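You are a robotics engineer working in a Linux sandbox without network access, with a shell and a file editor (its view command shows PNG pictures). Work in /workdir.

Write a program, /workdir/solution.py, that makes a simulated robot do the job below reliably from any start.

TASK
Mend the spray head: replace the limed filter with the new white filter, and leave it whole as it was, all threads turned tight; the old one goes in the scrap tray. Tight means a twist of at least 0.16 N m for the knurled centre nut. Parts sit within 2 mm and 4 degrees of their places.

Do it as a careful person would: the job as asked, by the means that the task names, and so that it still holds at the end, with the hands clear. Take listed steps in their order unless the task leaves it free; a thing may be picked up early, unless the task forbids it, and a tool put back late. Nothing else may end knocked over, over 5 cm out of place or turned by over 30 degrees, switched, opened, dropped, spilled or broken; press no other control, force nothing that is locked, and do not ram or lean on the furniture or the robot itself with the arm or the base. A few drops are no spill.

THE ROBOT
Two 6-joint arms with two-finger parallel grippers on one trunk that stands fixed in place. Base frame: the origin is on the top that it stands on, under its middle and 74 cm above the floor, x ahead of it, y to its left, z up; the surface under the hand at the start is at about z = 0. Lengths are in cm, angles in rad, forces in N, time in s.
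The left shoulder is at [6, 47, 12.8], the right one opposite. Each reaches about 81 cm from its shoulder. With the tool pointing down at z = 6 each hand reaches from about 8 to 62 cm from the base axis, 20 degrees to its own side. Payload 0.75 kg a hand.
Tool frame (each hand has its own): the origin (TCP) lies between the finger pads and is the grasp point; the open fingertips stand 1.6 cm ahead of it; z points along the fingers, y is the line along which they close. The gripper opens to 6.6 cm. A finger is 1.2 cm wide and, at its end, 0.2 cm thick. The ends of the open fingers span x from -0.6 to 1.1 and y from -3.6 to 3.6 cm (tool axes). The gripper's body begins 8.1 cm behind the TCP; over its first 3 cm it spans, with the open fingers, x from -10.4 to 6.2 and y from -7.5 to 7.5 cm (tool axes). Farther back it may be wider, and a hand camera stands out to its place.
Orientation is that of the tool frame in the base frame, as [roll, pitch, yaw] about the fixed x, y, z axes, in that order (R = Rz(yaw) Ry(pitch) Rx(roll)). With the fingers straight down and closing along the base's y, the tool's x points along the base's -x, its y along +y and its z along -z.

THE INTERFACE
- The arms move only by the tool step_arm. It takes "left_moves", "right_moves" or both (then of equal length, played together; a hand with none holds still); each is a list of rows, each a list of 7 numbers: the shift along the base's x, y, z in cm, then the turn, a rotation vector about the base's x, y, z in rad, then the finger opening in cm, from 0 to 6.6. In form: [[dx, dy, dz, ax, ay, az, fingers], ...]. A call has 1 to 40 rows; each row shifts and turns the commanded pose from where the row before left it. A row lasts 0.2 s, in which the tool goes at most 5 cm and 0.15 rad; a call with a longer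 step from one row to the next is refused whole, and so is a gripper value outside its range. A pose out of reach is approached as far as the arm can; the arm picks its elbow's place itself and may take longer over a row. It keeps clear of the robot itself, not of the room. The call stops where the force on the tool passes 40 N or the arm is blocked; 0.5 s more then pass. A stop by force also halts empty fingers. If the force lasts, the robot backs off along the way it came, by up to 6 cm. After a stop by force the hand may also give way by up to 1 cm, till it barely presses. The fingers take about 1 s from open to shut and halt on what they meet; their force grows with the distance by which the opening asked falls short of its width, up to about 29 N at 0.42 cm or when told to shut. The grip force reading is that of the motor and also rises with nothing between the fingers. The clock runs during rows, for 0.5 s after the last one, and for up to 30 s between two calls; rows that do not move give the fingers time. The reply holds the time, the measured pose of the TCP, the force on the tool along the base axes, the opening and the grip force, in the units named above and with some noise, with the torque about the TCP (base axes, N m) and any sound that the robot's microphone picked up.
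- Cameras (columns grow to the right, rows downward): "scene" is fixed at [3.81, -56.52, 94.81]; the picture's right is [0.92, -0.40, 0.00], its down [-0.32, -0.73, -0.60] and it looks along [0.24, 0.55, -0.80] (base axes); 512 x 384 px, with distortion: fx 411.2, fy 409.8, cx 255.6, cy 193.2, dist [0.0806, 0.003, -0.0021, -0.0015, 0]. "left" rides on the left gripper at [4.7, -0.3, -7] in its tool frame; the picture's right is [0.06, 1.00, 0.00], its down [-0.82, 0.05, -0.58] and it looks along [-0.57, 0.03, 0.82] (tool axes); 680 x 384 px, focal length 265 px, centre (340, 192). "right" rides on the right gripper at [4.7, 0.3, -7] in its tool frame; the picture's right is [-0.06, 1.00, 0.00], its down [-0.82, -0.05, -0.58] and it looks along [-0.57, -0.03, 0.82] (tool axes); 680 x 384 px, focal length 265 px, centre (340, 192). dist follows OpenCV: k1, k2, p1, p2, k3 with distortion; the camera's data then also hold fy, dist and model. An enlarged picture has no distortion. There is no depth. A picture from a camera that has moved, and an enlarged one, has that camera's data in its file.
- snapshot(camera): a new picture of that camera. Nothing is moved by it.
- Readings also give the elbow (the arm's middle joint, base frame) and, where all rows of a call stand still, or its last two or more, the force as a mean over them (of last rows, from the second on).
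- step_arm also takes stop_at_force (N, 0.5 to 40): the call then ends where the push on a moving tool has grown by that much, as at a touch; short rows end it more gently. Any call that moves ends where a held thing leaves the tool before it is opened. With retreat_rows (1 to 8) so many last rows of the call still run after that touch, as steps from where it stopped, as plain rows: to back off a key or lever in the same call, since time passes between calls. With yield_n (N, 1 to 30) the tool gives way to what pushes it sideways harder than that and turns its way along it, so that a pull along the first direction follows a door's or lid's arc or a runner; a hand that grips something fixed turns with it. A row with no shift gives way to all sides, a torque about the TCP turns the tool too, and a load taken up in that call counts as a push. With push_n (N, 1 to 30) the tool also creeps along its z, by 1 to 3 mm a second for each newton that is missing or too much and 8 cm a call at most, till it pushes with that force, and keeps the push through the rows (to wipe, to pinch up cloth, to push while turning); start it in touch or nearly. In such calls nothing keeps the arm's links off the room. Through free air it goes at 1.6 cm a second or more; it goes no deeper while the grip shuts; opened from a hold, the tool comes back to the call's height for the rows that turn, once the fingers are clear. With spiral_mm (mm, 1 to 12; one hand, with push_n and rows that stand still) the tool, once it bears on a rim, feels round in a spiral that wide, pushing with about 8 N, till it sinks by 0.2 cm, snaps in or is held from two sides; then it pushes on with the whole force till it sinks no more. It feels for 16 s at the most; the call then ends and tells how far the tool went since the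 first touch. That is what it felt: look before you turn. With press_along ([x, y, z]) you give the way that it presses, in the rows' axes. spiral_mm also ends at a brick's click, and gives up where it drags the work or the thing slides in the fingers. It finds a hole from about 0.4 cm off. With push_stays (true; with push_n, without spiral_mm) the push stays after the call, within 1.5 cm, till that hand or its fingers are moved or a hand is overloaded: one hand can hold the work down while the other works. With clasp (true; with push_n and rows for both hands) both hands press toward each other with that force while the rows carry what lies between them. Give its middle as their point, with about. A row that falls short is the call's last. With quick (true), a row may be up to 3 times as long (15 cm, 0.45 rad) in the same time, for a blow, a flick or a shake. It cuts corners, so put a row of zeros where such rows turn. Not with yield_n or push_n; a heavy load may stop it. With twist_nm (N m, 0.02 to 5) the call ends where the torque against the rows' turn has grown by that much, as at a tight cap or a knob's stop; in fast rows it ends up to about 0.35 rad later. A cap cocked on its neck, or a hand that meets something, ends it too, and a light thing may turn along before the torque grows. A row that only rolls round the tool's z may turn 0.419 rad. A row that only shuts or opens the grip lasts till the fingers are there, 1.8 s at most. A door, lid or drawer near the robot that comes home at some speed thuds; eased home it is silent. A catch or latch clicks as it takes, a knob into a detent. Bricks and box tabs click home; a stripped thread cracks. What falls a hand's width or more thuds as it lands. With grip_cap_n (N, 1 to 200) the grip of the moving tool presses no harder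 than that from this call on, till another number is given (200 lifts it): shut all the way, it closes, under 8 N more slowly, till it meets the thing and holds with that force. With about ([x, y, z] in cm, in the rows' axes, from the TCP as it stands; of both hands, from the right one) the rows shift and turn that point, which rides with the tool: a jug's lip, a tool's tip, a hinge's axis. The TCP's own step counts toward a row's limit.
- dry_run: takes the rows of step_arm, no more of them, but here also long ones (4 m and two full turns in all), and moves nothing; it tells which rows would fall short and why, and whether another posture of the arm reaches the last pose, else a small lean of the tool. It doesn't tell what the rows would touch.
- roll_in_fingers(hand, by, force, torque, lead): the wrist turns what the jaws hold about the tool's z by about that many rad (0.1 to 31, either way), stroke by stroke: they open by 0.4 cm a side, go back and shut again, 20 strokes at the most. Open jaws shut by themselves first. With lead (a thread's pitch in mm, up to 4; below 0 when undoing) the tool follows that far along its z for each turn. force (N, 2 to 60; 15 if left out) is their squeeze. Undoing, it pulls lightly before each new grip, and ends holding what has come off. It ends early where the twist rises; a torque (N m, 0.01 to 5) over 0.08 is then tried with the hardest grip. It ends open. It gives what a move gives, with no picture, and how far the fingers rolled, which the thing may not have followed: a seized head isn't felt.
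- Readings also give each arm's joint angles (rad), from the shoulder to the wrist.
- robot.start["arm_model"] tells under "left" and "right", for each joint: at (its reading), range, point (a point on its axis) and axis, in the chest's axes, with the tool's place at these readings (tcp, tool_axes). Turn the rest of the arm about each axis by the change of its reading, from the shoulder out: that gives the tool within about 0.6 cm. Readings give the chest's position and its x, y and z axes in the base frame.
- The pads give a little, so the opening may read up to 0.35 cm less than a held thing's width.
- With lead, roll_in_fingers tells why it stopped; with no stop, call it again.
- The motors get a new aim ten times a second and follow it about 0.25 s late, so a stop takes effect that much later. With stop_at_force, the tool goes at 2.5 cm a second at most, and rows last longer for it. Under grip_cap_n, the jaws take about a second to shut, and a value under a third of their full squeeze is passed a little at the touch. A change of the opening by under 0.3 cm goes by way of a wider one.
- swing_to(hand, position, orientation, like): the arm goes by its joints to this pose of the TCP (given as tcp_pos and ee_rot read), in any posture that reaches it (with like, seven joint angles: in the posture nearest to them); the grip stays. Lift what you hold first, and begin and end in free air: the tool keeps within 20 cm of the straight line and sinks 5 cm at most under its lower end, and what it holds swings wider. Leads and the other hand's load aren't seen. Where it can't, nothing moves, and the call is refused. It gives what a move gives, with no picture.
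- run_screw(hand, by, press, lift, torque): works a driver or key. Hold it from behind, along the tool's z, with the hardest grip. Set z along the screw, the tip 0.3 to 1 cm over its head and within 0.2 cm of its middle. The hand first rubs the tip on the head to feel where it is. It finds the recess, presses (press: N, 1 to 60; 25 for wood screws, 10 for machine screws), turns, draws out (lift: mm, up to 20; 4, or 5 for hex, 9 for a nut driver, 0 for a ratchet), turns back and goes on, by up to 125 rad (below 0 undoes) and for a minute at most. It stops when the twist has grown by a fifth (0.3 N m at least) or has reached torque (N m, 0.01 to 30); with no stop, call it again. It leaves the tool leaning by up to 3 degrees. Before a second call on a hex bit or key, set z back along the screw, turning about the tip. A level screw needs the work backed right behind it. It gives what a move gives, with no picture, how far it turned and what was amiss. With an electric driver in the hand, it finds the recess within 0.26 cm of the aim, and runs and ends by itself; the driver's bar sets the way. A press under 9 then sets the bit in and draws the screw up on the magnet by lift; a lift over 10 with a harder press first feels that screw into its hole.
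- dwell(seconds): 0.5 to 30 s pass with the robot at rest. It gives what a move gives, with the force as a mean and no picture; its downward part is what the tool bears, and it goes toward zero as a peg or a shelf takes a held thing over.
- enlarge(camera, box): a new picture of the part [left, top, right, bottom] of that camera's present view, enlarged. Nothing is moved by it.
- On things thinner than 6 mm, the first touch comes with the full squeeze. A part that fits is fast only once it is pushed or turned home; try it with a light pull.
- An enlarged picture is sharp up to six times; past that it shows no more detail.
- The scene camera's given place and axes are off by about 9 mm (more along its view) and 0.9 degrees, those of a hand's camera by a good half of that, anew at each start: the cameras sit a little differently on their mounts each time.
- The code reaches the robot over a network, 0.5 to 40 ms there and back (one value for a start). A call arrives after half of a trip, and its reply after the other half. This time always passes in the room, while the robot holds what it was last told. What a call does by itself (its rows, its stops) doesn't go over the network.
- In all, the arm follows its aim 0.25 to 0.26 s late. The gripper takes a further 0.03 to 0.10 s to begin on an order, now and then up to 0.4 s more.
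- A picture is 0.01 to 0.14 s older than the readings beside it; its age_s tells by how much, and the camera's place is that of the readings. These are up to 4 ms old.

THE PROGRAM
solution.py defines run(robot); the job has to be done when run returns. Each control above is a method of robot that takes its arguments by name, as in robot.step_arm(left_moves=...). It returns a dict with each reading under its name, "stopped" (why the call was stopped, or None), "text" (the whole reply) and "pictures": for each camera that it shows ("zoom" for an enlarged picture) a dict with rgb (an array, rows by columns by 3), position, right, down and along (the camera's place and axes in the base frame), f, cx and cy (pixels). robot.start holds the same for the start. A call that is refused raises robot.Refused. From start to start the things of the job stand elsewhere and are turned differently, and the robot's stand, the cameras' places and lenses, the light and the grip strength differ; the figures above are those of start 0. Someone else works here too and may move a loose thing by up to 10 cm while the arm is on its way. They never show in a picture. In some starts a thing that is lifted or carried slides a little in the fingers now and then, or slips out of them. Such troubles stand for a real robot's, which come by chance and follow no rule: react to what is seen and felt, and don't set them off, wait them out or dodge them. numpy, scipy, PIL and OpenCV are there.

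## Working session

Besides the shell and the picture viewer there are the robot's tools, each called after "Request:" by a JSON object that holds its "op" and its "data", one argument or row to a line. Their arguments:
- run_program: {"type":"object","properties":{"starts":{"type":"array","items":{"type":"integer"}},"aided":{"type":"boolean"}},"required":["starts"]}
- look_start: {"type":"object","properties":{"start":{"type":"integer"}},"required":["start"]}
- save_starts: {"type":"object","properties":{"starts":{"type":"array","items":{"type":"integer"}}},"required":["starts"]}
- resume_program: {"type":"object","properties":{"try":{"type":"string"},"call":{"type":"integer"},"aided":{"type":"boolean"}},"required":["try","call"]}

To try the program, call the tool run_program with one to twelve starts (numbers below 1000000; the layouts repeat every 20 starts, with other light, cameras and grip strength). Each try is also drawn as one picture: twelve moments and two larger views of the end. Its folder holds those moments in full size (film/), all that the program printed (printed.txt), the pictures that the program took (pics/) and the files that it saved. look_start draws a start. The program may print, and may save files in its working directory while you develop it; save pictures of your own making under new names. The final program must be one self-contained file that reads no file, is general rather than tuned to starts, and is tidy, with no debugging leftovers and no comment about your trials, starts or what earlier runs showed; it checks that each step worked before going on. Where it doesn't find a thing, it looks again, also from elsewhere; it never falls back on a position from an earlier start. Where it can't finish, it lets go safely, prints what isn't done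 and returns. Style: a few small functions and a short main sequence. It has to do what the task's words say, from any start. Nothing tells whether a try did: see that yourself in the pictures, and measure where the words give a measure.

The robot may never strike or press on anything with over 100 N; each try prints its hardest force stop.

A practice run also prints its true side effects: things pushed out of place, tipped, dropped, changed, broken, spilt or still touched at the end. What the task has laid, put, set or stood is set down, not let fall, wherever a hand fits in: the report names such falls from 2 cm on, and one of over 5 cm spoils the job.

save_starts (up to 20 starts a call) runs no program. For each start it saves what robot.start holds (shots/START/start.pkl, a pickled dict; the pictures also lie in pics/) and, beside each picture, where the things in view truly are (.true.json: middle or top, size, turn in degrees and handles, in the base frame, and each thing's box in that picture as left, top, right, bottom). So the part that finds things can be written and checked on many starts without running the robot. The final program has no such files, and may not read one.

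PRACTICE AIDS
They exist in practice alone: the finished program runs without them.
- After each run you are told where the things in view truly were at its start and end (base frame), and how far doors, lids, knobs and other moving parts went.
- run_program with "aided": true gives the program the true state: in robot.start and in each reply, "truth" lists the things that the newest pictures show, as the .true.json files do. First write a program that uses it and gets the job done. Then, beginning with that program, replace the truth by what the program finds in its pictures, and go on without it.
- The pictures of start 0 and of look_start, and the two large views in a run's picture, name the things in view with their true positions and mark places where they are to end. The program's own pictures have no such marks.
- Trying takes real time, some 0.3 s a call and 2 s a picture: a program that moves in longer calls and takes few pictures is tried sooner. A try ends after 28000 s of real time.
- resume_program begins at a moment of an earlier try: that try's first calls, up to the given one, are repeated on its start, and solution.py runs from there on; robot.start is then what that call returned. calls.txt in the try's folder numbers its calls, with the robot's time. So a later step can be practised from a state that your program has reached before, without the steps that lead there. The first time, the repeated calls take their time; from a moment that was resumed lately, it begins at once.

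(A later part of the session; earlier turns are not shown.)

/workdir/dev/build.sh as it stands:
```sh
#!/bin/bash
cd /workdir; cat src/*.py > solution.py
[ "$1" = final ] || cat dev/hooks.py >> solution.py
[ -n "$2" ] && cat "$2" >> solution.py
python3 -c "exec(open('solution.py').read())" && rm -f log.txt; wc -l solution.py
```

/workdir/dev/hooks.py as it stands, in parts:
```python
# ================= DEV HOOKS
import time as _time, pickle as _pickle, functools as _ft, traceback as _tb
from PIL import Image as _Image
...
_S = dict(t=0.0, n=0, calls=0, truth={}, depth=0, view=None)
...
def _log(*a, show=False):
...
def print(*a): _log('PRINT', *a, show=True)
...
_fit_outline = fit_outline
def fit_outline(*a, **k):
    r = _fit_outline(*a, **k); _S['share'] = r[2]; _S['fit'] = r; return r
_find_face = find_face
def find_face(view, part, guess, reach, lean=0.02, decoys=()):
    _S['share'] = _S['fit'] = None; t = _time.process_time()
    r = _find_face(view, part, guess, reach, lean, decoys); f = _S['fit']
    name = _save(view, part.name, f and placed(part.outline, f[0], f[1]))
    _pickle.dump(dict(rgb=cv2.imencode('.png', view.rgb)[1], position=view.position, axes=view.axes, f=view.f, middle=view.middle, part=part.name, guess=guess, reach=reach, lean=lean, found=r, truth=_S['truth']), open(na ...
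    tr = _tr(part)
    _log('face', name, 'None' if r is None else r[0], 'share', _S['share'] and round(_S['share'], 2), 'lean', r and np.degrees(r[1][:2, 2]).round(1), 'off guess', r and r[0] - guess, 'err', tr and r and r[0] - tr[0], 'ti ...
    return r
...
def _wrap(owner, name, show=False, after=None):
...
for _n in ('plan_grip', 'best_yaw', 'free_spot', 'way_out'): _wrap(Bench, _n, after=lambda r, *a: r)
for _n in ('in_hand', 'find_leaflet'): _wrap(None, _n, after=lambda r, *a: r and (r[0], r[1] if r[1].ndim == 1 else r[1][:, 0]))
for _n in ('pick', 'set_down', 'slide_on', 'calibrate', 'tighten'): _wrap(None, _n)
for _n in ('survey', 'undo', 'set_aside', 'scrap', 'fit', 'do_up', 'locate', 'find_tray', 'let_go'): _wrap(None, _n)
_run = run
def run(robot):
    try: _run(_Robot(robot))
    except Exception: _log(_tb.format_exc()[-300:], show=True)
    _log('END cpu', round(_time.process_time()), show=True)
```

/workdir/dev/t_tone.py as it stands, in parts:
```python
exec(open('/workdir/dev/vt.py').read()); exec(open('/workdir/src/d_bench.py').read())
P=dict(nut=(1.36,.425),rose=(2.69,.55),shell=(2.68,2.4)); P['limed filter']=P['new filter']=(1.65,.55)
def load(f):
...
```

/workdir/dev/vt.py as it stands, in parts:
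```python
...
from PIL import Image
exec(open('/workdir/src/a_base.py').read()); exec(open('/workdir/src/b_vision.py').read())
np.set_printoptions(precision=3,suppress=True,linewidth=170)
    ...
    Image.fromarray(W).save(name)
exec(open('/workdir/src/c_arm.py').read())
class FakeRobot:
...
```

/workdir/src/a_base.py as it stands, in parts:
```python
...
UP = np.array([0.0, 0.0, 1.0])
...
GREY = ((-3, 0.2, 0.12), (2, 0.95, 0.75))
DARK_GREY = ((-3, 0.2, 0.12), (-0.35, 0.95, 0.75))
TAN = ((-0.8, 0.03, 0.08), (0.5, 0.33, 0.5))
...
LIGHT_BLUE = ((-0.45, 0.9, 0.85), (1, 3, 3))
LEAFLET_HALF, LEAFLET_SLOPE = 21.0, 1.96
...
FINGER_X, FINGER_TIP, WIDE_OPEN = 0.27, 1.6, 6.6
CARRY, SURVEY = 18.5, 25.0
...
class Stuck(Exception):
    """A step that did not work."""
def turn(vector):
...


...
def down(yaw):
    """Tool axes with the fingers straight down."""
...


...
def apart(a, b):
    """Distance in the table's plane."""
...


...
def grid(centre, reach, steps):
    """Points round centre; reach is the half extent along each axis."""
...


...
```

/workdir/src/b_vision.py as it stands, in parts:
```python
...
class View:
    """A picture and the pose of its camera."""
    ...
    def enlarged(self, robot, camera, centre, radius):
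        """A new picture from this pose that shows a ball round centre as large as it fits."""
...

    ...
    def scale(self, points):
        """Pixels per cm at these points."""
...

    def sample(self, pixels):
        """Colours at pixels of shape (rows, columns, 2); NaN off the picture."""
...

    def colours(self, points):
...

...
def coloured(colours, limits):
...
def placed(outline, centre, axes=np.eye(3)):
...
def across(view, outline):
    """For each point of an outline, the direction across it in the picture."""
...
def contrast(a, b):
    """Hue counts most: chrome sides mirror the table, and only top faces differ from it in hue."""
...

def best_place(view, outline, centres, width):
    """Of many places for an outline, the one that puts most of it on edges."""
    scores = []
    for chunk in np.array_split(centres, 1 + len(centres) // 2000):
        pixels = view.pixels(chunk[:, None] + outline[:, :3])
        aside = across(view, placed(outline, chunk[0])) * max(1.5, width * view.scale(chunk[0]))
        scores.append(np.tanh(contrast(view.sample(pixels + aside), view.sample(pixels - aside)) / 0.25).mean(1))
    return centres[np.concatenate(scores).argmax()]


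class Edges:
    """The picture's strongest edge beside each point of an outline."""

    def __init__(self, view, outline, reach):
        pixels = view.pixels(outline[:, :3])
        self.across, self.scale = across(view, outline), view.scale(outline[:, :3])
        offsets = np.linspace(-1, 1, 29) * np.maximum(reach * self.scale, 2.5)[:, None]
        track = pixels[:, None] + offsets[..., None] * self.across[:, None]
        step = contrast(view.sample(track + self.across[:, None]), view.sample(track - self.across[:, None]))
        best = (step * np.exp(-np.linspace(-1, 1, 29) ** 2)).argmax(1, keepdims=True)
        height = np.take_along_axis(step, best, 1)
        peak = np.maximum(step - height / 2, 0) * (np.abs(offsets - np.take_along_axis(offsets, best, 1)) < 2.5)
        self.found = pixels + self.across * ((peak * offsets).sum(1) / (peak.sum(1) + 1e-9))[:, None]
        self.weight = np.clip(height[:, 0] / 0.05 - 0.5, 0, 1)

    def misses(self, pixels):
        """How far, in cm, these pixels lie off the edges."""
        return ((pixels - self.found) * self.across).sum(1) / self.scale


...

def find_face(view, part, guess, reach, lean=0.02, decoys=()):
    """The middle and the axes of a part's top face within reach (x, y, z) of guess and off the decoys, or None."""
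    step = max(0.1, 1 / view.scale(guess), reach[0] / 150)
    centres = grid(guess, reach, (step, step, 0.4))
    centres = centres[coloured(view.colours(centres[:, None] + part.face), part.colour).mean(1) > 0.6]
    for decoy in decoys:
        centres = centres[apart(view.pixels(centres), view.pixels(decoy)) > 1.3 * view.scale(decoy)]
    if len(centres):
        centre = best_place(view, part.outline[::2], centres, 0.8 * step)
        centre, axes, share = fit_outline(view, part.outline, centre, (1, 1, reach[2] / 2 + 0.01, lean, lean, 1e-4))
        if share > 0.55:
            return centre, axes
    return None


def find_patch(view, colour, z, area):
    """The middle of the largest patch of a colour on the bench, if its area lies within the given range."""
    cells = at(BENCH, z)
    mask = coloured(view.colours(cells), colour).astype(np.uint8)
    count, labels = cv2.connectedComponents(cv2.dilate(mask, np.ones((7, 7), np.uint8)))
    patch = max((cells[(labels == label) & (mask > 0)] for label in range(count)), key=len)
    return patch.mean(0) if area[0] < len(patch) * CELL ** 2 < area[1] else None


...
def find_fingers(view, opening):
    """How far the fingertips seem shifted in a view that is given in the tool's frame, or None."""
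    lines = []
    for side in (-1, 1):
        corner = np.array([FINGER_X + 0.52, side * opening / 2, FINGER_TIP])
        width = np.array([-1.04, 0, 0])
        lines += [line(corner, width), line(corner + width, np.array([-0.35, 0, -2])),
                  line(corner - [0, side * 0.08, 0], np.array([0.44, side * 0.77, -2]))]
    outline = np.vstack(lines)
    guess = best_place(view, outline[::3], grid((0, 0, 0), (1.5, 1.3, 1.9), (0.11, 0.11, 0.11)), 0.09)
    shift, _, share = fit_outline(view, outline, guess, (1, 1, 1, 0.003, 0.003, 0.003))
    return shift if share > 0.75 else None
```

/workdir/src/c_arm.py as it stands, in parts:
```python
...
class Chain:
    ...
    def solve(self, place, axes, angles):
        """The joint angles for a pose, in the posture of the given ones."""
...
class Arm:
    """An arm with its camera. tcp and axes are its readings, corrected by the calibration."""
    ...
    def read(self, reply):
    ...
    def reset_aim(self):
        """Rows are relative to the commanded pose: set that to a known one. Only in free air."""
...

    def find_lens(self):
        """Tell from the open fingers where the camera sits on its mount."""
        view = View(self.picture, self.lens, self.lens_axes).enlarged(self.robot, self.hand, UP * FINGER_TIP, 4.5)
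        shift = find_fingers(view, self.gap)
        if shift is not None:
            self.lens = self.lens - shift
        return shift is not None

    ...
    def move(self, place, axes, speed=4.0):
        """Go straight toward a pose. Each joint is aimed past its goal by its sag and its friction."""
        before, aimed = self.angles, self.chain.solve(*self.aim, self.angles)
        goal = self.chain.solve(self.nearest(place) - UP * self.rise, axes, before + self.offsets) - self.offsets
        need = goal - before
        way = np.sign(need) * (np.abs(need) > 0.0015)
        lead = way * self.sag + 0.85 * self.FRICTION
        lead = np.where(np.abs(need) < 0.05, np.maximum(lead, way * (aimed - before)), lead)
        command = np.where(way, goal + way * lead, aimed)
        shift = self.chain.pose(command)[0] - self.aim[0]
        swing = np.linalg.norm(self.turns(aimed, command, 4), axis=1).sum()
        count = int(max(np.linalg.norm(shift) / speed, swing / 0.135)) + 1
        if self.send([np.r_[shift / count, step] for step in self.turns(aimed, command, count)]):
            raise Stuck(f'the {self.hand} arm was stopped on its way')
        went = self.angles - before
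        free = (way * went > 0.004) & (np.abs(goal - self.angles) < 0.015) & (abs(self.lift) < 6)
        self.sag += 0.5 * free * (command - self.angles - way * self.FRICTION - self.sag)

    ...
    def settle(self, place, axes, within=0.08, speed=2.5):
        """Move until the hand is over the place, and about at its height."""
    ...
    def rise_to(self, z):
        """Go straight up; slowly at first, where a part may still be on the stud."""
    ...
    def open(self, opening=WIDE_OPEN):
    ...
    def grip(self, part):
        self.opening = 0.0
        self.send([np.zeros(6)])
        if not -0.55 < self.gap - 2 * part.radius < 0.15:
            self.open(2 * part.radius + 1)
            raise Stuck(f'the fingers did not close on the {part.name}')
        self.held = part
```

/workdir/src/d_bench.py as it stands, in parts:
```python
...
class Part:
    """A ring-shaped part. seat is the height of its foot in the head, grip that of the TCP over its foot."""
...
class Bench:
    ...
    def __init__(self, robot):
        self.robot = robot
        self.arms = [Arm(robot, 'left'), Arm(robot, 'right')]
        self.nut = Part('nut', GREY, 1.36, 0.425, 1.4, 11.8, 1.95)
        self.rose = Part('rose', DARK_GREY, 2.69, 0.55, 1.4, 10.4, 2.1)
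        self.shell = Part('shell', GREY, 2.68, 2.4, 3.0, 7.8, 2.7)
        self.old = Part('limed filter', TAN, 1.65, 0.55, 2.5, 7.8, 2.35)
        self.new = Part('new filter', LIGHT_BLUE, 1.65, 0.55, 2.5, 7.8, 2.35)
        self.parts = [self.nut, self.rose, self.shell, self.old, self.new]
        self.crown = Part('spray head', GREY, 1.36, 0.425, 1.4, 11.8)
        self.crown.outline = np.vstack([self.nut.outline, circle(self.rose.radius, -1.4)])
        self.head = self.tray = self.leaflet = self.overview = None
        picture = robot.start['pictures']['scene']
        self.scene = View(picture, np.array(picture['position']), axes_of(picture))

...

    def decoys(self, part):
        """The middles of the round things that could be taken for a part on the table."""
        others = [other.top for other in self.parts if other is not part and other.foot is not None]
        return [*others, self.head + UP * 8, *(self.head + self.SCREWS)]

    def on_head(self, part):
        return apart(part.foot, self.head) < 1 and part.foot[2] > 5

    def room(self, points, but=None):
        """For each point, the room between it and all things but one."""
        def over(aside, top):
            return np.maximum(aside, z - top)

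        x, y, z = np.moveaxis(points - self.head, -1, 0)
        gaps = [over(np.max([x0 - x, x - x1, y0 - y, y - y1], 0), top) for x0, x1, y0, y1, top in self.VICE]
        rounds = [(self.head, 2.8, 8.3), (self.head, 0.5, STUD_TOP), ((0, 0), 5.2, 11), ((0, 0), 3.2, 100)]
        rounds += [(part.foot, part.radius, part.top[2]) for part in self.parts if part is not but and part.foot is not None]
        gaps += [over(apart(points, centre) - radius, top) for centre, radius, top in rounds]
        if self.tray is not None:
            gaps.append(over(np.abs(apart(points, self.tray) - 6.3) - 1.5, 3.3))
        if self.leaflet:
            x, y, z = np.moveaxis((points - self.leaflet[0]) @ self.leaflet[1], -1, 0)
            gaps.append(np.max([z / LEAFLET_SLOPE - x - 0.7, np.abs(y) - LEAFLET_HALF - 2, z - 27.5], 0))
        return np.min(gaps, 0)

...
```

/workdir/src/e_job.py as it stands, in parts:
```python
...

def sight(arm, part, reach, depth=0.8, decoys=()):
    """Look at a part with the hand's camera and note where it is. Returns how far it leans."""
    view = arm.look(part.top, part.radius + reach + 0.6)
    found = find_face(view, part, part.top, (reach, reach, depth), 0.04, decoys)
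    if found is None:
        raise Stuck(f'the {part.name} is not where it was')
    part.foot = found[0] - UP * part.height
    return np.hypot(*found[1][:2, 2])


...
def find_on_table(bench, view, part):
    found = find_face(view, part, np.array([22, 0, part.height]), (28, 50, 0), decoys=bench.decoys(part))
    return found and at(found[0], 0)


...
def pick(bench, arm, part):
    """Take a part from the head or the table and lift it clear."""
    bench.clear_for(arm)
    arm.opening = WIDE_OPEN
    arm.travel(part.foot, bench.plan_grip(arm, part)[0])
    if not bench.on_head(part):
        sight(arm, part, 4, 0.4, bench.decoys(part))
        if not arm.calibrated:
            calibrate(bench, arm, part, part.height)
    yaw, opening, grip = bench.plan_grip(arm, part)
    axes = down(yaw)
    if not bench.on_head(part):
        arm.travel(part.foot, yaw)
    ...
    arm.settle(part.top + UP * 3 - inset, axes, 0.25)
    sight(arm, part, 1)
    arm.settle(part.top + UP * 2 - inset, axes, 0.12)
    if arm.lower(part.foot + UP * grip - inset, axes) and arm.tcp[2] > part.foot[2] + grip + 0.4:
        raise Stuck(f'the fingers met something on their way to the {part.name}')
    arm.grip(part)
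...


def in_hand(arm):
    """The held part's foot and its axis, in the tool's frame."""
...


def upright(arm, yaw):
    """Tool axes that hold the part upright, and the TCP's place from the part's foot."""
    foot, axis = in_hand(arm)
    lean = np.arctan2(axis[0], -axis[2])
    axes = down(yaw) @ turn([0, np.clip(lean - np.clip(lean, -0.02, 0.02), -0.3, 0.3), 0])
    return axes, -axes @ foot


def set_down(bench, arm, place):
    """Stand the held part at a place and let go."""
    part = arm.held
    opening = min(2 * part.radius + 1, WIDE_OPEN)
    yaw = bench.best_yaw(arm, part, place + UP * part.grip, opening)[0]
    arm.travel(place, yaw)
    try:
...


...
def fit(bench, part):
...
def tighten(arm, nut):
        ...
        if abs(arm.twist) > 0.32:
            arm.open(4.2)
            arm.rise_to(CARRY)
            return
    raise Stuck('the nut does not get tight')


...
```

View /workdir/pics/m.png

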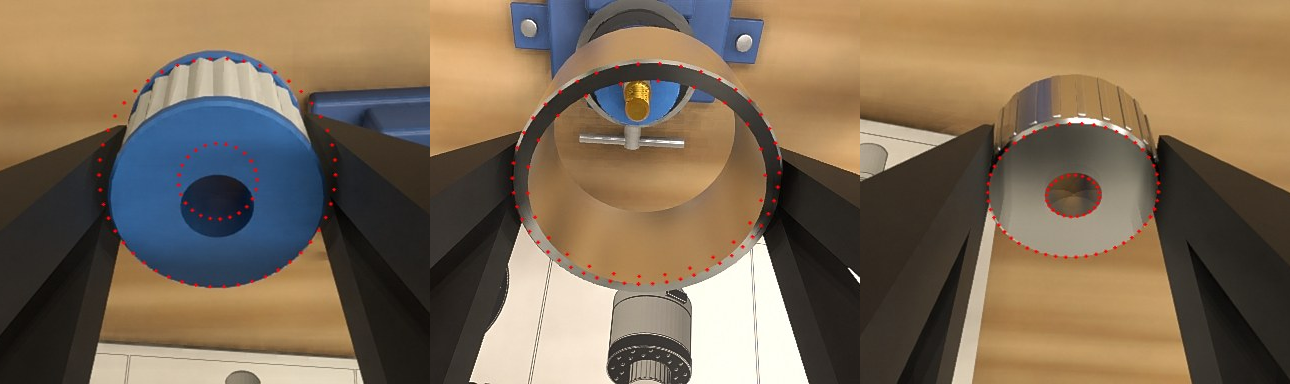

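```bash
cd /workdir; python3 - <<'E'
s=open('src/b_vision.py').read()
a=s.index("def best_place"); b=s.index("class Edges")
s=s[:a]+'''def best_places(view, outline, centres, width, count):
    """Of many places for an outline, some distinct ones that put most of it on edges."""
    scores = []
    for chunk in np.array_split(centres, 1 + len(centres) // 2000):
        pixels = view.pixels(chunk[:, None] + outline[:, :3])
        aside = across(view, placed(outline, chunk[0])) * max(1.5, width * view.scale(chunk[0]))
        scores.append(np.tanh(contrast(view.sample(pixels + aside), view.sample(pixels - aside)) / 0.25).mean(1))
    centres = centres[np.argsort(-np.concatenate(scores))]
    for _ in range(count):
        if len(centres):
            yield centres[0]
            centres = centres[np.linalg.norm(centres - centres[0], axis=1) > 3 * width]


'''+s[b:]
a=s.index("def find_face"); b=s.index("def find_patch")
s=s[:a]+'''def find_face(view, part, guess, reach, lean=0.02, allowed=None):
    """The middle and the axes of a part's top face within reach (x, y, z) of guess, or None."""
    step = max(0.1, 1 / view.scale(guess), reach[0] / 150)
    centres = grid(guess, reach, (step, step, 0.025 * np.linalg.norm(guess - view.position)))
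    centres = centres[coloured(view.colours(centres[:, None] + part.face), part.colour).mean(1) > 0.6]
    if allowed:
        centres = centres[allowed(view, part, centres)]
    if len(centres):
        fits = [fit_outline(view, part.outline, centre, (1, 1, reach[2] / 2 + 0.01, lean, lean, 1e-4))
                for centre in best_places(view, part.outline[::2], centres, 0.8 * step, 4)]
        centre, axes, share = max(fits, key=lambda fit: fit[2])
        if share > 0.55:
            return centre, axes
    return None


'''+s[b:]
s=s.replace("guess = best_place(view, outline[::3], grid((0, 0, 0), (1.5, 1.3, 1.9), (0.11, 0.11, 0.11)), 0.09)","guess, = best_places(view, outline[::3], grid((0, 0, 0), (1.5, 1.3, 1.9), (0.11, 0.11, 0.11)), 0.09, 1)")
open('src/b_vision.py','w').write(s)

s=open('src/d_bench.py').read()
s=s.replace("Part('nut', GREY, 1.36,","Part('nut', GREY, 1.31,").replace("Part('spray head', GREY, 1.36,","Part('spray head', GREY, 1.31,")
s=s.replace("DARK_GREY, 2.69, 0.55, 1.4, 10.4, 2.1)","DARK_GREY, 2.68, 0.55, 1.4, 10.4, 2.3)").replace("2.68, 2.4, 3.0","2.65, 2.36, 3.0").replace("1.65, 0.55, 2.5","1.63, 0.535, 2.5")
a=s.index("    def decoys"); b=s.index("    def on_head")
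s=s[:a]+'''    def unexplained(self, view, part, points):
        """Which points are seen neither against another round thing nor against the leaflet with its drawings."""
        rounds = [other.top for other in self.parts if other is not part and other.foot is not None]
        free = np.all([apart(view.pixels(points), view.pixels(middle)) > 1.3 * view.scale(middle)
                       for middle in (*rounds, self.head + UP * 8, *(self.head + self.SCREWS))], 0)
        for share in np.linspace(0, 0.7, 15):
            free &= self.before_leaflet(points + share * (view.position - points)) > 0
        return free

    def before_leaflet(self, points):
        if self.leaflet is None:
            return np.full(points.shape[:-1], np.inf)
        x, y, z = np.moveaxis((points - self.leaflet[0]) @ self.leaflet[1], -1, 0)
        return np.max([z / LEAFLET_SLOPE - x - 0.7, np.abs(y) - LEAFLET_HALF - 2, z - 27.5], 0)

'''+s[b:]
a=s.index("        if self.leaflet:\n"); b=s.index("        return np.min(gaps, 0)")
s=s[:a]+s[b:]
s=s.replace("return np.min(gaps, 0)","return np.min([*gaps, self.before_leaflet(points)], 0)")
open('src/d_bench.py','w').write(s)

s=open('src/c_arm.py').read()
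s=s.replace("if not -0.55 < self.gap - 2 * part.radius < 0.15:","if not -0.45 < self.gap - 2 * part.radius < 0.25:")
s=s.replace("(np.abs(goal - self.angles) < 0.015)","(np.abs(goal - self.angles) < 0.03)")
s=s.replace("""    def find_lens(self):""",'''    def look_in_hand(self, centre, radius):
        """A view that is given in the tool's frame."""
        return View(self.picture, self.lens, self.lens_axes).enlarged(self.robot, self.hand, centre, radius)

    def find_lens(self):''')
s=s.replace("""        view = View(self.picture, self.lens, self.lens_axes).enlarged(self.robot, self.hand, UP * FINGER_TIP, 4.5)
        shift = find_fingers(view, self.gap)
""","""        shift = find_fingers(self.look_in_hand(UP * FINGER_TIP, 4.5), self.gap)
""")
open('src/c_arm.py','w').write(s)

s=open('src/e_job.py').read()
s=s.replace("depth=0.8, decoys=()):","depth=0.8, allowed=None):").replace("0.04, decoys)","0.04, allowed)").replace("decoys=bench.decoys(part)","allowed=bench.unexplained").replace("bench.decoys(part)","bench.unexplained")
a=s.index("def in_hand"); b=s.index("def set_down")
s=s[:a]+'''def upright(arm, yaw):
    """Look at the held part. Returns tool axes that hold it upright, and the TCP's place from its foot."""
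    part = arm.held
    guess = np.array([FINGER_X, 0, part.grip - part.height + 0.2])
    found = find_face(arm.look_in_hand(guess, part.radius + 1.3), part, guess, (0.9, 0.25, 1.2), lean=0.1)
    if found is None:
        raise Stuck(f'the {part.name} sits badly in the fingers')
    lean = np.arcsin(found[1][0, 2])
    lean = np.clip(lean, -0.3, 0.3) * (abs(lean) > 0.07)
    axes = down(yaw) @ turn([0, -lean, 0])
    return axes, UP * part.height - axes @ found[0]


'''+s[b:]
s=s.replace("""    sight(arm, part, 1)
    arm.settle(part.top + UP * 2""","""    sight(arm, part, 1)
    if bench.on_head(part) and part.foot[2] < part.seat + 0.3:
        part.foot[2] = part.seat
    arm.settle(part.top + UP * 2""")
s=s.replace("""            arm.open(4.2)
        arm.rise_to(CARRY)
        arm.reset_aim()""","""            arm.open(4.2)
        elif not arm.held:
            arm.open(arm.opening + 0.5)
        arm.rise_to(CARRY)
        arm.reset_aim()""")
open('src/e_job.py','w').write(s)

s=open('dev/hooks.py').read()
s=s.replace("lean=0.02, decoys=()):","lean=0.02, allowed=None):").replace("reach, lean, decoys);","reach, lean, allowed);")
s=s.replace("r = _fit_outline(*a, **k); _S['share'] = r[2]; _S['fit'] = r; return r","r = _fit_outline(*a, **k)\n    if not _S.get('share') or r[2] > _S['share']: _S['share'] = r[2]; _S['fit'] = r\n    return r")
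s=s.replace("for _n in ('in_hand', 'find_leaflet'): _wrap(None, _n, after=lambda r, *a: r and (r[0], r[1] if r[1].ndim == 1 else r[1][:, 0]))","_wrap(None, 'find_leaflet', after=lambda r, *a: r and (r[0], r[1][:, 0]))\n_wrap(None, 'upright', after=lambda r, *a: f'tilt {np.degrees(r[0][:2, 2]).round(1)} foot in tool {-r[1] @ r[0]}')")
s=s.replace("_run = run\n","""_send = Arm.send; _J = []
def _send2(s, rows, **k):
    before = s.angles
    try: return _send(s, rows, **k)
    finally: _J.append((s.hand, before, s.chain.solve(*s.aim, s.angles), s.angles, s.lift, s.held and s.held.name, len(rows), s.tcp, s.sag.copy()))
Arm.send = _send2
_run = run
""").replace("    _log('END cpu'","    _pickle.dump(_J, open('J.pk', 'wb'))\n    _log('END cpu'").replace("_tb.format_exc()[-300:]","_tb.format_exc()[-300:] if not isinstance(_sys.exc_info()[1], Stuck) else 'FAILED ' + str(_sys.exc_info()[1])").replace("import time as _time,","import sys as _sys, time as _time,")
open('dev/hooks.py','w').write(s)
E
cat > dev/t_sign.py <<'E'
exec(open('/workdir/src/a_base.py').read())
# a part leaning in the tool frame: its downward axis a (tool); the tool axes must map a to -UP
for l in (.2,-.2):
    a=turn([0,l,0])[:,2]; lean=np.arcsin(a[0]); print((down(.7)@turn([0,-lean,0]))@a)
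E
python3 dev/t_sign.py
cat > dev/t_hand.py <<'E'
exec(open('/workdir/dev/t_tone.py').read().split("if __name__")[0])
P={'nut':Part('nut',GREY,1.31,.425,1.4),'rose':Part('r',DARK_GREY,2.68,.55,1.4),'shell':Part('s',GREY,2.65,2.36,3),'limed filter':Part('o',TAN,1.63,.535,2.5),'new filter':Part('n',LIGHT_BLUE,1.63,.535,2.5)}
_f=fit_outline
def fit_outline(*a): r=_f(*a); S.append(r[2]); return r
for f in sorted(glob.glob('runs/022_start[5678]/v*.pkl')):
    d=pickle.load(open(f,'rb'))
    if d['lean']==.1 and d['reach'][0]==.8:
        d,v=load(f); S=[]; t=time.time(); r=find_face(v,P[d['part']],d['guess'],d['reach'],.1)
        print(f[9:-4],r and np.degrees(r[1][:2,2]).round(1),np.round(S,2),end=' | ')
E
python3 dev/t_hand.py | fold -w 200
```

```text
[ 1.38173463e-17 -1.11448273e-17 -1.00000000e+00]
[-1.38173463e-17  1.11448273e-17 -1.00000000e+00]
start5/v014_nut [5.8 0.4] [0.97 0.97 0.97 0.97] | start5/v016_rose [0.5 1.1] [0.99 0.99 0.99 0.99] | start5/v018_shell [-0.6  0.3] [0.94 0.99 0.65 0.66] | start5/v020_limed_filter [ 1.1 -1.4] [0.9 0.9
 0.9 0.9] | start5/v035_limed_filter [ 0.6 -0.3] [0.89 0.89 0.89 0.88] | start5/v040_new_filter [-0.3  1.1] [0.58 0.76 0.57 0.76] | start5/v044_new_filter [ 3.  -0.2] [0.89 0.89 0.89 0.89] | start5/v0
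49_shell [ 0.5 -0.8] [0.94 0.67 0.67 0.65] | start5/v054_rose [0.7 0.2] [1. 1. 1. 1.] | start5/v059_nut [0.8 1.1] [0.86 0.86 0.86 0.86] | start6/v014_nut [ 1.3 -3.6] [0.97 0.93 0.93 0.93] | start6/v01
8_rose [0.1 0.3] [0.99 0.99 0.99 0.99] | start6/v020_shell [-0.6  0.5] [0.9  0.65 0.67 0.93] | start6/v022_limed_filter [ 0.9 -0. ] [0.94 0.93 0.94 0.94] | start6/v031_limed_filter [0.4 0.1] [0.88 0.8
8 0.88 0.49] | start6/v036_new_filter [1. 1.] [0.89 0.92 0.92 0.92] | start6/v046_shell [1.1 0.3] [0.94 0.9  0.65 0.92] | start6/v051_rose [-0.1  0.3] [0.99 0.99 0.99 0.99] | start6/v056_nut [-0.4  2.
9] [0.97 0.97 0.97 0.97] | start7/v014_nut [0.9 0.3] [0.86 0.93 0.86 0.88] | start7/v016_rose [0.6 0.9] [1. 1. 1. 1.] | start7/v018_shell [-0.1 -0.4] [0.96 0.69 0.71 0.94] | start7/v020_limed_filter [
0.4 0.3] [0.88 0.86 0.87 0.87] | start7/v029_limed_filter [ 0.  -1.5] [0.93 0.93 0.93 0.65] | start7/v034_new_filter [2.5 1.1] [0.76 0.89 0.76 0.89] | start7/v038_new_filter [2.6 0.7] [0.88 0.83 0.83 
0.86] | start7/v048_shell [ 0.7 -1. ] [1.   0.68 0.6  0.65] | start7/v053_rose [ 0.  -0.5] [1.   1.   1.   0.99] | start7/v058_nut [1.1 0.9] [0.96 0.96 0.96 0.96] | start8/v014_nut [1.4 0.6] [0.9  0.9
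  0.9  0.91] | start8/v016_rose [0.7 0.7] [1. 1. 1. 1.] | start8/v018_shell [-0.7  0.9] [0.99 1.   0.66 0.68] | start8/v020_limed_filter [ 0.7 -0.6] [0.97 0.97 0.97 0.99] | start8/v029_limed_filter [-
0.5 -1.5] [0.91 0.91 0.91 0.91] | start8/v034_new_filter [-1.5  0.7] [0.76 0.76 0.76 0.76] | start8/v039_shell [0.7 0.9] [0.95 0.64 0.94 0.64] | start8/v044_rose [-0.2  0.6] [1. 1. 1. 1.] | start8/v04
9_nut [0.5 1.5] [0.97 0.97 0.96 0.97] | 
```

```bash
cd /workdir; sed -i 's/(abs(lean) > 0.07)/(abs(lean) > 0.055)/' src/e_job.py; dev/build.sh dev
```

```text
1099 solution.py
```

Request:
{"op": "run_program", "data": {
  "starts": [1,2,3,9,11,12],
  "aided": true
}}

```text
start 1: the program ran to its end; ended at 495 s after 396 calls; force stops 0; side effects: none; picture: runs/023_start1/film.png
truly, at the start (base frame, cm): white filter middle [26.0, 3.1, 1.3], turned -175.0 degrees; chrome shell middle [20.8, -1.0, 9.3], turned -90.0 degrees; spray rose middle [20.8, -1.0, 11.1], turned -90.0 degrees; knurled centre nut middle [20.8, -1.0, 12.5], turned -90.0 degrees; scrap tray top [15.4, -26.9, 0.4], turned -101.0 degrees; leaflet middle [39.3, 8.7, 13.3], turned -91.0 degrees; scrap tray middle [15.4, -26.9, 1.5], turned -101.0 degrees
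truly, at the end (base frame, cm): white filter middle [20.8, -1.1, 9.1], turned 129.0 degrees; chrome shell middle [20.7, -1.1, 9.3], turned -92.0 degrees; spray rose middle [20.8, -1.1, 11.1], turned -92.0 degrees; knurled centre nut middle [20.8, -1.0, 12.5], turned -22.0 degrees; limed filter middle [15.6, -26.9, 1.7], turned -91.0 degrees; scrap tray top [15.4, -26.9, 0.4], turned -101.0 degrees; scrap tray middle [15.4, -26.9, 1.5], turned -101.0 degrees; descaler carton middle [51.8, 56.0, 3.0], turned -85.0 degrees; leaflet middle [39.3, 8.7, 13.3], turned -91.0 degrees
 494.9 #396 END cpu 42

start 2: the program ran to its end; ended at 812 s after 626 calls; force stops 0; side effects: none; picture: runs/023_start2/film.png
truly, at the start (base frame, cm): white filter middle [22.2, -10.2, 1.3], turned 72.0 degrees; chrome shell middle [20.8, 4.0, 9.3], turned -90.0 degrees; spray rose middle [20.8, 4.0, 11.1], turned -90.0 degrees; knurled centre nut middle [20.8, 4.0, 12.5], turned -90.0 degrees; scrap tray top [8.2, -14.7, 0.4], turned 114.0 degrees; leaflet middle [48.0, -2.1, 13.3], turned -100.0 degrees; scrap tray middle [8.2, -14.7, 1.5], turned 114.0 degrees
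truly, at the end (base frame, cm): white filter middle [20.8, 4.0, 9.1], turned 68.0 degrees; chrome shell middle [20.8, 4.0, 9.3], turned -103.0 degrees; spray rose middle [20.8, 4.1, 11.1], turned -89.0 degrees; knurled centre nut middle [21.6, 5.5, 13.1], turned -164.0 degrees; limed filter middle [7.8, -14.5, 1.7], turned -97.0 degrees; scrap tray top [8.2, -14.7, 0.4], turned 114.0 degrees; scrap tray middle [8.2, -14.7, 1.5], turned 114.0 degrees; descaler carton middle [51.8, 61.0, 3.0], turned -85.0 degrees
 411.1 #351 PRINT the fingers did not close on the nut.
 500.1 #415 PRINT the nut is nowhere to be seen.
 532.0 #434 PRINT the nut is not where it was.
 615.2 #492 PRINT the nut is nowhere to be seen.
 715.6 #560 PRINT the nut is nowhere to be seen.
 812.1 #626 PRINT the nut is nowhere to be seen.
 812.1 #626 FAILED the nut
 812.1 #626 END cpu 167

start 3: the program ran to its end; ended at 470 s after 363 calls; force stops 0; side effects: none; picture: runs/023_start3/film.png
truly, at the start (base frame, cm): white filter middle [11.1, 3.9, 1.3], turned -155.0 degrees; chrome shell middle [20.8, 4.0, 9.3], turned -90.0 degrees; spray rose middle [20.8, 4.0, 11.1], turned -90.0 degrees; knurled centre nut middle [20.8, 4.0, 12.5], turned -90.0 degrees; scrap tray top [21.1, -19.4, 0.4], turned 19.0 degrees; leaflet middle [41.6, 3.9, 13.3], turned -90.0 degrees; scrap tray middle [21.1, -19.4, 1.5], turned 19.0 degrees
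truly, at the end (base frame, cm): chrome shell middle [20.9, 4.0, 9.3], turned -91.0 degrees; spray rose middle [20.8, 3.9, 11.1], turned -93.0 degrees; knurled centre nut middle [20.8, 4.0, 12.5], turned -96.0 degrees; descaler carton middle [51.8, 61.0, 3.0], turned -85.0 degrees; scrap tray middle [21.1, -19.4, 1.5], turned 19.0 degrees
 469.5 #363 END cpu 38

start 9: the program ran to its end; ended at 471 s after 369 calls; force stops 0; side effects: none; picture: runs/023_start9/film.png
truly, at the start (base frame, cm): white filter middle [17.6, 1.1, 1.3], turned 15.0 degrees; chrome shell middle [20.8, 9.0, 9.3], turned -90.0 degrees; spray rose middle [20.8, 9.0, 11.1], turned -90.0 degrees; knurled centre nut middle [20.8, 9.0, 12.5], turned -90.0 degrees; scrap tray top [18.1, -9.8, 0.4], turned 163.0 degrees; leaflet middle [47.9, 5.3, 13.3], turned -94.0 degrees; scrap tray middle [18.1, -9.8, 1.5], turned 163.0 degrees
truly, at the end (base frame, cm): chrome shell middle [20.7, 9.0, 9.3], turned -86.0 degrees; spray rose middle [20.8, 9.0, 11.1], turned -91.0 degrees; knurled centre nut middle [20.8, 9.0, 12.5], turned -165.0 degrees; limed filter middle [18.9, -10.1, 1.7], turned -90.0 degrees; scrap tray top [18.1, -9.8, 0.4], turned 163.0 degrees; descaler carton middle [51.8, 66.0, 3.0], turned -85.0 degrees
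 470.6 #369 END cpu 39

start 11: the program ran to its end; ended at 470 s after 372 calls; force stops 0; side effects: none; picture: runs/023_start11/film.png
truly, at the start (base frame, cm): white filter middle [13.2, 17.2, 1.3], turned 15.0 degrees; chrome shell middle [20.8, 9.0, 9.3], turned -90.0 degrees; spray rose middle [20.8, 9.0, 11.1], turned -90.0 degrees; knurled centre nut middle [20.8, 9.0, 12.5], turned -90.0 degrees; scrap tray top [23.4, -20.5, 0.4], turned -51.0 degrees; leaflet middle [40.9, 20.9, 13.3], turned -86.0 degrees; scrap tray middle [23.4, -20.5, 1.5], turned -51.0 degrees
truly, at the end (base frame, cm): chrome shell middle [20.7, 8.9, 9.3], turned -91.0 degrees; spray rose middle [20.8, 8.9, 11.1], turned -98.0 degrees; knurled centre nut middle [20.8, 9.0, 12.5], turned -53.0 degrees; limed filter middle [23.4, -20.7, 1.7], turned -78.0 degrees; scrap tray top [23.3, -20.6, 0.4], turned -51.0 degrees; leaflet middle [40.9, 20.9, 13.3], turned -86.0 degrees; scrap tray middle [23.3, -20.6, 1.5], turned -51.0 degrees; descaler carton middle [51.8, 66.0, 3.0], turned -85.0 degrees
 470.2 #372 END cpu 36

start 12: the program ran to its end; ended at 466 s after 360 calls; force stops 0; side effects: none; picture: runs/023_start12/film.png
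truly, at the start (base frame, cm): white filter middle [24.2, -5.1, 1.3], turned -24.0 degrees; chrome shell middle [20.8, 9.0, 9.3], turned -90.0 degrees; spray rose middle [20.8, 9.0, 11.1], turned -90.0 degrees; knurled centre nut middle [20.8, 9.0, 12.5], turned -90.0 degrees; scrap tray top [12.9, -13.7, 0.4], turned -111.0 degrees; leaflet middle [48.5, 12.0, 13.3], turned -80.0 degrees; scrap tray middle [12.9, -13.7, 1.5], turned -111.0 degrees
truly, at the end (base frame, cm): chrome shell middle [20.7, 8.9, 9.3], turned -96.0 degrees; spray rose middle [20.7, 9.0, 11.1], turned -91.0 degrees; knurled centre nut middle [20.8, 9.0, 12.5], turned -2.0 degrees; limed filter middle [12.3, -13.6, 1.7], turned -115.0 degrees; scrap tray top [12.9, -13.6, 0.4], turned -111.0 degrees; descaler carton middle [51.8, 66.0, 3.0], turned -85.0 degrees; leaflet middle [48.5, 12.0, 13.3], turned -80.0 degrees
 111.0 #71  PRINT the nut is not in the fingers.
 466.4 #360 END cpu 41
```

```bash
cd /workdir; sed -n '/> do_up/,/> locate/p' runs/023_start2/log.txt | cut -c1-160 | grep -v -E "best_yaw|plan_grip|way_out" | sed -n '4,60p'; echo; grep -B8 -A10 "PRINT" runs/023_start12/log.txt | cut -c1-160 | grep -v "  > "
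```

```text
 378.6 #322     move left [20.4   3.21 18.5 ] 2.5  err [-0.08  0.02 -0.01] rot [-0.2 -0.  -0.2] Fz -3.2 gap 6.61
 379.9 #323     move left [20.47 17.48 18.5 ]  err [-0.05 -0.1   0.33] rot [-0.5 -0.3 -0. ] Fz 1.4 gap 6.61
 379.9 #324     face v050_nut [20.11 17.46  1.76] share 0.85 lean [-1.3  1.8] off guess [-0.36 -0.02  0.36] err [-0.39 -0.74  0.36] tilt 0 cpu 0.7
 381.4 #325     move left [20.11 17.46 18.5 ]  err [0.11 0.17 0.04] rot [ 0.1 -0.1 -0. ] Fz 2.6 gap 6.61
 382.6 #326     move left [20.38 17.46 11.  ] 2.5  err [0.07 0.01 0.5 ] rot [-0.3 -0.2 -0.1] Fz 2.9 gap 4.22
 382.6 #327     face v051_nut [20.25 17.42  1.54] share 0.86 lean [1.3 0.7] off guess [ 0.14 -0.04 -0.22] err [-0.25 -0.78  0.14] tilt 0 cpu 0.6
 384.3 #328     move left [20.3  17.42  4.54] 2.5  err [ 0.13 -0.07  0.29] rot [-0.4 -0.1  0.2] Fz 2.5 gap 4.22
 384.3 #329     face v052_nut [20.36 17.44  1.39] share 0.89 lean [ 0.4 -0.6] off guess [ 0.11  0.03 -0.14] err [-0.14 -0.76 -0.01] tilt 0 cpu 0.3
 385.4 #330     move left [20.41 17.44  3.39] 2.5  err [-0.06 -0.05 -0.08] rot [-0.1 -0.   0. ] Fz 2.4 gap 4.22
 386.3 #331       move left [20.41 17.44  2.77] 0.4  err [ 0.05  0.04 -0.02] rot [ 0.2  0.1 -0.1] Fz 2.7 gap 4.22
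 387.2 #332       move left [20.41 17.44  2.2 ] 0.4  err [ 0.07  0.   -0.01] rot [ 0.2  0.  -0. ] Fz 2.9 gap 4.22
 388.0 #333       move left [20.41 17.44  1.94] 0.4  err [-0.03  0.05 -0.09] rot [-0.2 -0.1  0. ] Fz 2.8 gap 4.22
 388.0 #333     lower left [20.41 17.44  1.94] -> False tcp [20.38 17.5   1.86] tilt [ 0.1 -0.2] Fz 2.8 Tz 0.02 gap 4.22 q6 1.14
 388.9 #334     grip left nut -> None tcp [20.39 17.55  1.79] tilt [ 0.1 -0.2] Fz 3.9 Tz -0.03 gap 2.59 q6 1.14
 390.4 #335     move left [20.39 17.55  3.79] 0.7  err [-0.11  0.05 -0.19] rot [ 0.1  0.1 -0.2] Fz -4.2 gap 2.59
 392.2 #336     move left [20.39 17.55 18.5 ] 2.5  err [ 0.01  0.07 -0.06] rot [-0.   0.1  0.3] Fz -3.6 gap 2.59
 393.5 #337   move left [20.41  3.29 18.5 ]  err [-0.02  0.18 -0.06] rot [ 0.1 -0.1 -0.1] Fz -3.2 gap 2.59
 394.8 #338   spin left -7 -> (-1.5701168370395155, False) tcp [20.41  3.26 18.43] tilt [0.1 0.1] Fz 0.3 Tz 0.01 gap 2.59 q6 2.84
 394.8 #338   > slide_on left 12.540000000000001
 394.8 #339       TRUTH knurled centre nut [20.5, 18.2, 0.7] -> [20.8, 3.9, 17.5] tilt 1 yaw 27.0
 394.8 #339       face v053_nut [-0.12  0.01  0.57] share 0.96 lean [2.  0.7] off guess [-0.39  0.01 -0.18] err [-20.92  -3.89 -17.63] tilt 1 cpu 0.4
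 394.8 #339     upright left 1.5669733944203714 tilt [0. 0.] foot in tool [-0.12  0.01  1.97]
 396.0 #340     move left [20.42  3.18 16.47] 2.5  err [ 0.01 -0.12  0.15] rot [-0.1 -0.   0.7] Fz 2.6 gap 2.59
 396.7 #341     move left [20.42  3.18 15.47] 2.5  err [-0.11  0.02 -0.25] rot [-0.   0.3  0.1] Fz 1.4 gap 2.59
 397.5 #342     move left [20.42  3.18 15.47] 2.5  err [-0.05  0.   -0.14] rot [-0.   0.1 -0.1] Fz -2.8 gap 2.59
 398.6 #343       move left [20.42  3.18 14.77] 0.4  err [0.03 0.03 0.08] rot [-0.  -0.1 -0.1] Fz 3.5 gap 2.59
 399.5 #344       move left [20.42  3.18 14.31] 0.4  err [ 0.   -0.    0.32] rot [-0.1 -0.1  0.1] Fz 12.3 gap 2.59
 399.5 #344     lower left [20.42  3.18 14.16] -> True tcp [20.43  3.18 14.63] tilt [ 0.1 -0.1] Fz 12.3 Tz 0.0 gap 2.59 q6 2.84
 402.9 #345   spin left 7 -> (5.681455274652167, False) tcp [20.1   2.96 14.6 ] tilt [-0.2 -0.5] Fz 8.1 Tz 0.03 gap 2.59 q6 -2.84
 403.8 #346   open left 3.8 -> None tcp [20.18  3.07 14.33] tilt [-0.2 -0.2] Fz 1.5 Tz 0.02 gap 3.77 q6 -2.85
 407.1 #347   spin left -7 -> (-5.693016041446338, False) tcp [20.31  3.11 13.98] tilt [-0.3  0.1] Fz 1.6 Tz -0.02 gap 3.77 q6 2.84
 407.9 #348   move left [20.41  3.29 14.38] 2.5  err [-0.14  0.   -0.38] rot [0.6 0.4 0.7] Fz -0.1 gap 3.77
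 408.7 #349   move left [20.41  3.29 14.38] 2.5  err [ 0.05 -0.04 -0.02] rot [-0.4 -0.1  0.2] Fz 0.7 gap 3.77
 411.1 #351     open left 3.62 -> None tcp [20.55  3.27 14.39] tilt [ 0.1 -0.4] Fz 0.2 Tz 0.0 gap 3.61 q6 2.84
 411.1 #351     ! grip the fingers did not close on the nut
 411.1 #351   ! do_up the fingers did not close on the nut
 411.1 #351 PRINT the fingers did not close on the nut.
 411.1 #351 > let_go
 412.1 #352   open left 4.12 -> None tcp [20.55  3.27 14.4 ] tilt [ 0.1 -0.4] Fz -0.2 Tz 0.02 gap 4.11 q6 2.84
 413.4 #353   move left [20.55  3.27 16.4 ] 0.7  err [ 0.02 -0.03 -0.22] rot [-0.  -0.1 -0.2] Fz -3.5 gap 4.11
 414.1 #354   move left [20.55  3.27 18.5 ] 2.5  err [ 0.05  0.   -0.02] rot [ 0.  -0.3 -0.1] Fz -3.3 gap 4.11
 415.6 #356   open right 4.76 -> None tcp [ 27.3  -47.23  27.6 ] tilt [ 1.2 -0.1] Fz 0.1 Tz 0.01 gap 4.74 q6 -0.01
 416.3 #357 > locate nut
 526.6 #432 > do_up nut
 526.6 #432   > pick left nut
 532.0 #433     move left [23.47  4.22 18.5 ]  err [-0.18 -0.05 -0.12] rot [ 0.4  0.3 -0.2] Fz -2.1 gap 6.59
 532.0 #434     face v085_nut None share 0.44 lean None off guess None err None tilt 90 cpu 0.7
 532.0 #434     ! pick the nut is not where it was
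 532.0 #434   ! do_up the nut is not where it was
 532.0 #434 PRINT the nut is not where it was.
 532.0 #434 > let_go
 533.5 #435   open left 7.1 -> None tcp [23.31  4.14 18.39] tilt [-0.4  0.3] Fz -2.0 Tz 0.01 gap 6.59 q6 -1.60
 535.0 #437   open right 7.1 -> None tcp [ 27.76 -47.08  26.97] tilt [-0.4 -0.2] Fz 0.0 Tz -0.01 gap 6.6 q6 0.00
 535.7 #438 > locate nut

 107.7 #68      move left [10.  17.5 18.5]  err [ 0.   -0.14  0.36] rot [-0.4  0.   0.4] Fz 2.5 gap 2.52
 107.7 #69        TRUTH knurled centre nut [20.8, 9.0, 12.5] -> [11.1, 17.9, 17.2] tilt 1 yaw -75.0
 107.7 #69        face v014_nut [-0.04 -0.    0.84] share 0.92 lean [-1.3 -1.1] off guess [-0.31 -0.    0.09] err [-11.14 -17.9  -17.06] tilt 1 cpu 0.6
 107.7 #69      upright left 0.0 tilt [0. 0.] foot in tool [-0.04 -0.    2.24]
 109.9 #70      move left [ 9.96 17.5   9.24] 2.5  err [-0.06 -0.02  0.28] rot [-0.3  0.1 -0.3] Fz 2.3 gap 2.52
 111.0 #71        ! move the nut is not in the fingers
 111.0 #71      ! set_down the nut is not in the fingers
 111.0 #71    ! undo the nut is not in the fingers
 111.0 #71  PRINT the nut is not in the fingers.
 111.8 #72    open left 0.5 -> None tcp [ 9.86 17.38  3.91] tilt [ 0.  -0.1] Fz 2.5 Tz 0.04 gap 0.61 q6 1.44
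 113.3 #73    move left [ 9.86 17.38  5.91] 0.7  err [ 0.11  0.02 -0.1 ] rot [-0.  -0.3  0.1] Fz -4.7 gap 0.61
 115.1 #74    move left [ 9.86 17.38 18.5 ] 2.5  err [ 0.06  0.06 -0.15] rot [-0.2 -0.  -0. ] Fz -3.4 gap 0.61
 116.6 #76    open right 7.1 -> None tcp [ 27.63 -47.14  27.36] tilt [ 0.9 -0.1] Fz -0.5 Tz 0.01 gap 6.61 q6 -0.00
 118.6 #78    move left [ 9.87 17.34 18.5 ]  err [ 0.01  0.12 -0.1 ] rot [0.3 0.1 0.1] Fz -3.0 gap 6.62
 118.6 #79    TRUTH knurled centre nut [11.1, 17.9, 17.2] -> [10.1, 17.8, 0.7] tilt 0 yaw -74.0
 118.6 #79    face v015_nut [ 8.98 17.3   1.4 ] share 0.82 lean [-0.2  0.2] off guess [-13.02  17.3    0.  ] err [-1.12 -0.5   0.  ] tilt 0 cpu 1.5
 120.9 #80    move left [ 8.98 17.3  18.5 ]  err [ 0.08 -0.07  0.05] rot [ 0.   0.1 -0.4] Fz -2.4 gap 6.62
```

```bash
cd /workdir; cat > dev/t_fric.py <<'E'
import pickle,glob,numpy as np
import matplotlib; matplotlib.use('Agg'); import matplotlib.pyplot as plt
fig,ax=plt.subplots(2,3,figsize=(15,9))
for f in sorted(glob.glob('runs/023_*/J.pk')):
    J=pickle.load(open(f,'rb'))
    h=np.array([j[0]=='left' for j in J]); b,c,a=(np.array([j[k] for j in J]) for k in (1,2,3)); L=np.array([j[4] for j in J]); T=np.array([j[7] for j in J])
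    r=np.hypot(T[:,0]-6,T[:,1]-np.where(h,47,-47)); went=a-b; lag=(c-a)*1e3
    for k in range(6):
        ok=(abs(went[:,k])>.004)&(abs(L)<5.5)&(abs(went[:,5])<4)
        ax.flat[k].scatter(r[ok],lag[ok,k],c=np.where(went[ok,k]>0,'r','b'),s=np.where(abs(went[ok,k])>.05,10,3),alpha=.5); ax.flat[k].set_title('joint %d'%k); ax.flat[k].set_ylim(-60,30) if k in (1,2) else ax.flat[k].set_ylim(-20,20); ax.flat[k].grid(True)
plt.tight_layout(); plt.savefig('pics/m.png',dpi=80)
E
python3 dev/t_fric.py
```

```text
Traceback (most recent call last):
  File "/workdir/dev/t_fric.py", line 2, in <module>
    import matplotlib; matplotlib.use('Agg'); import matplotlib.pyplot as plt
    ^^^^^^^^^^^^^^^^^
ModuleNotFoundError: No module named 'matplotlib'
```

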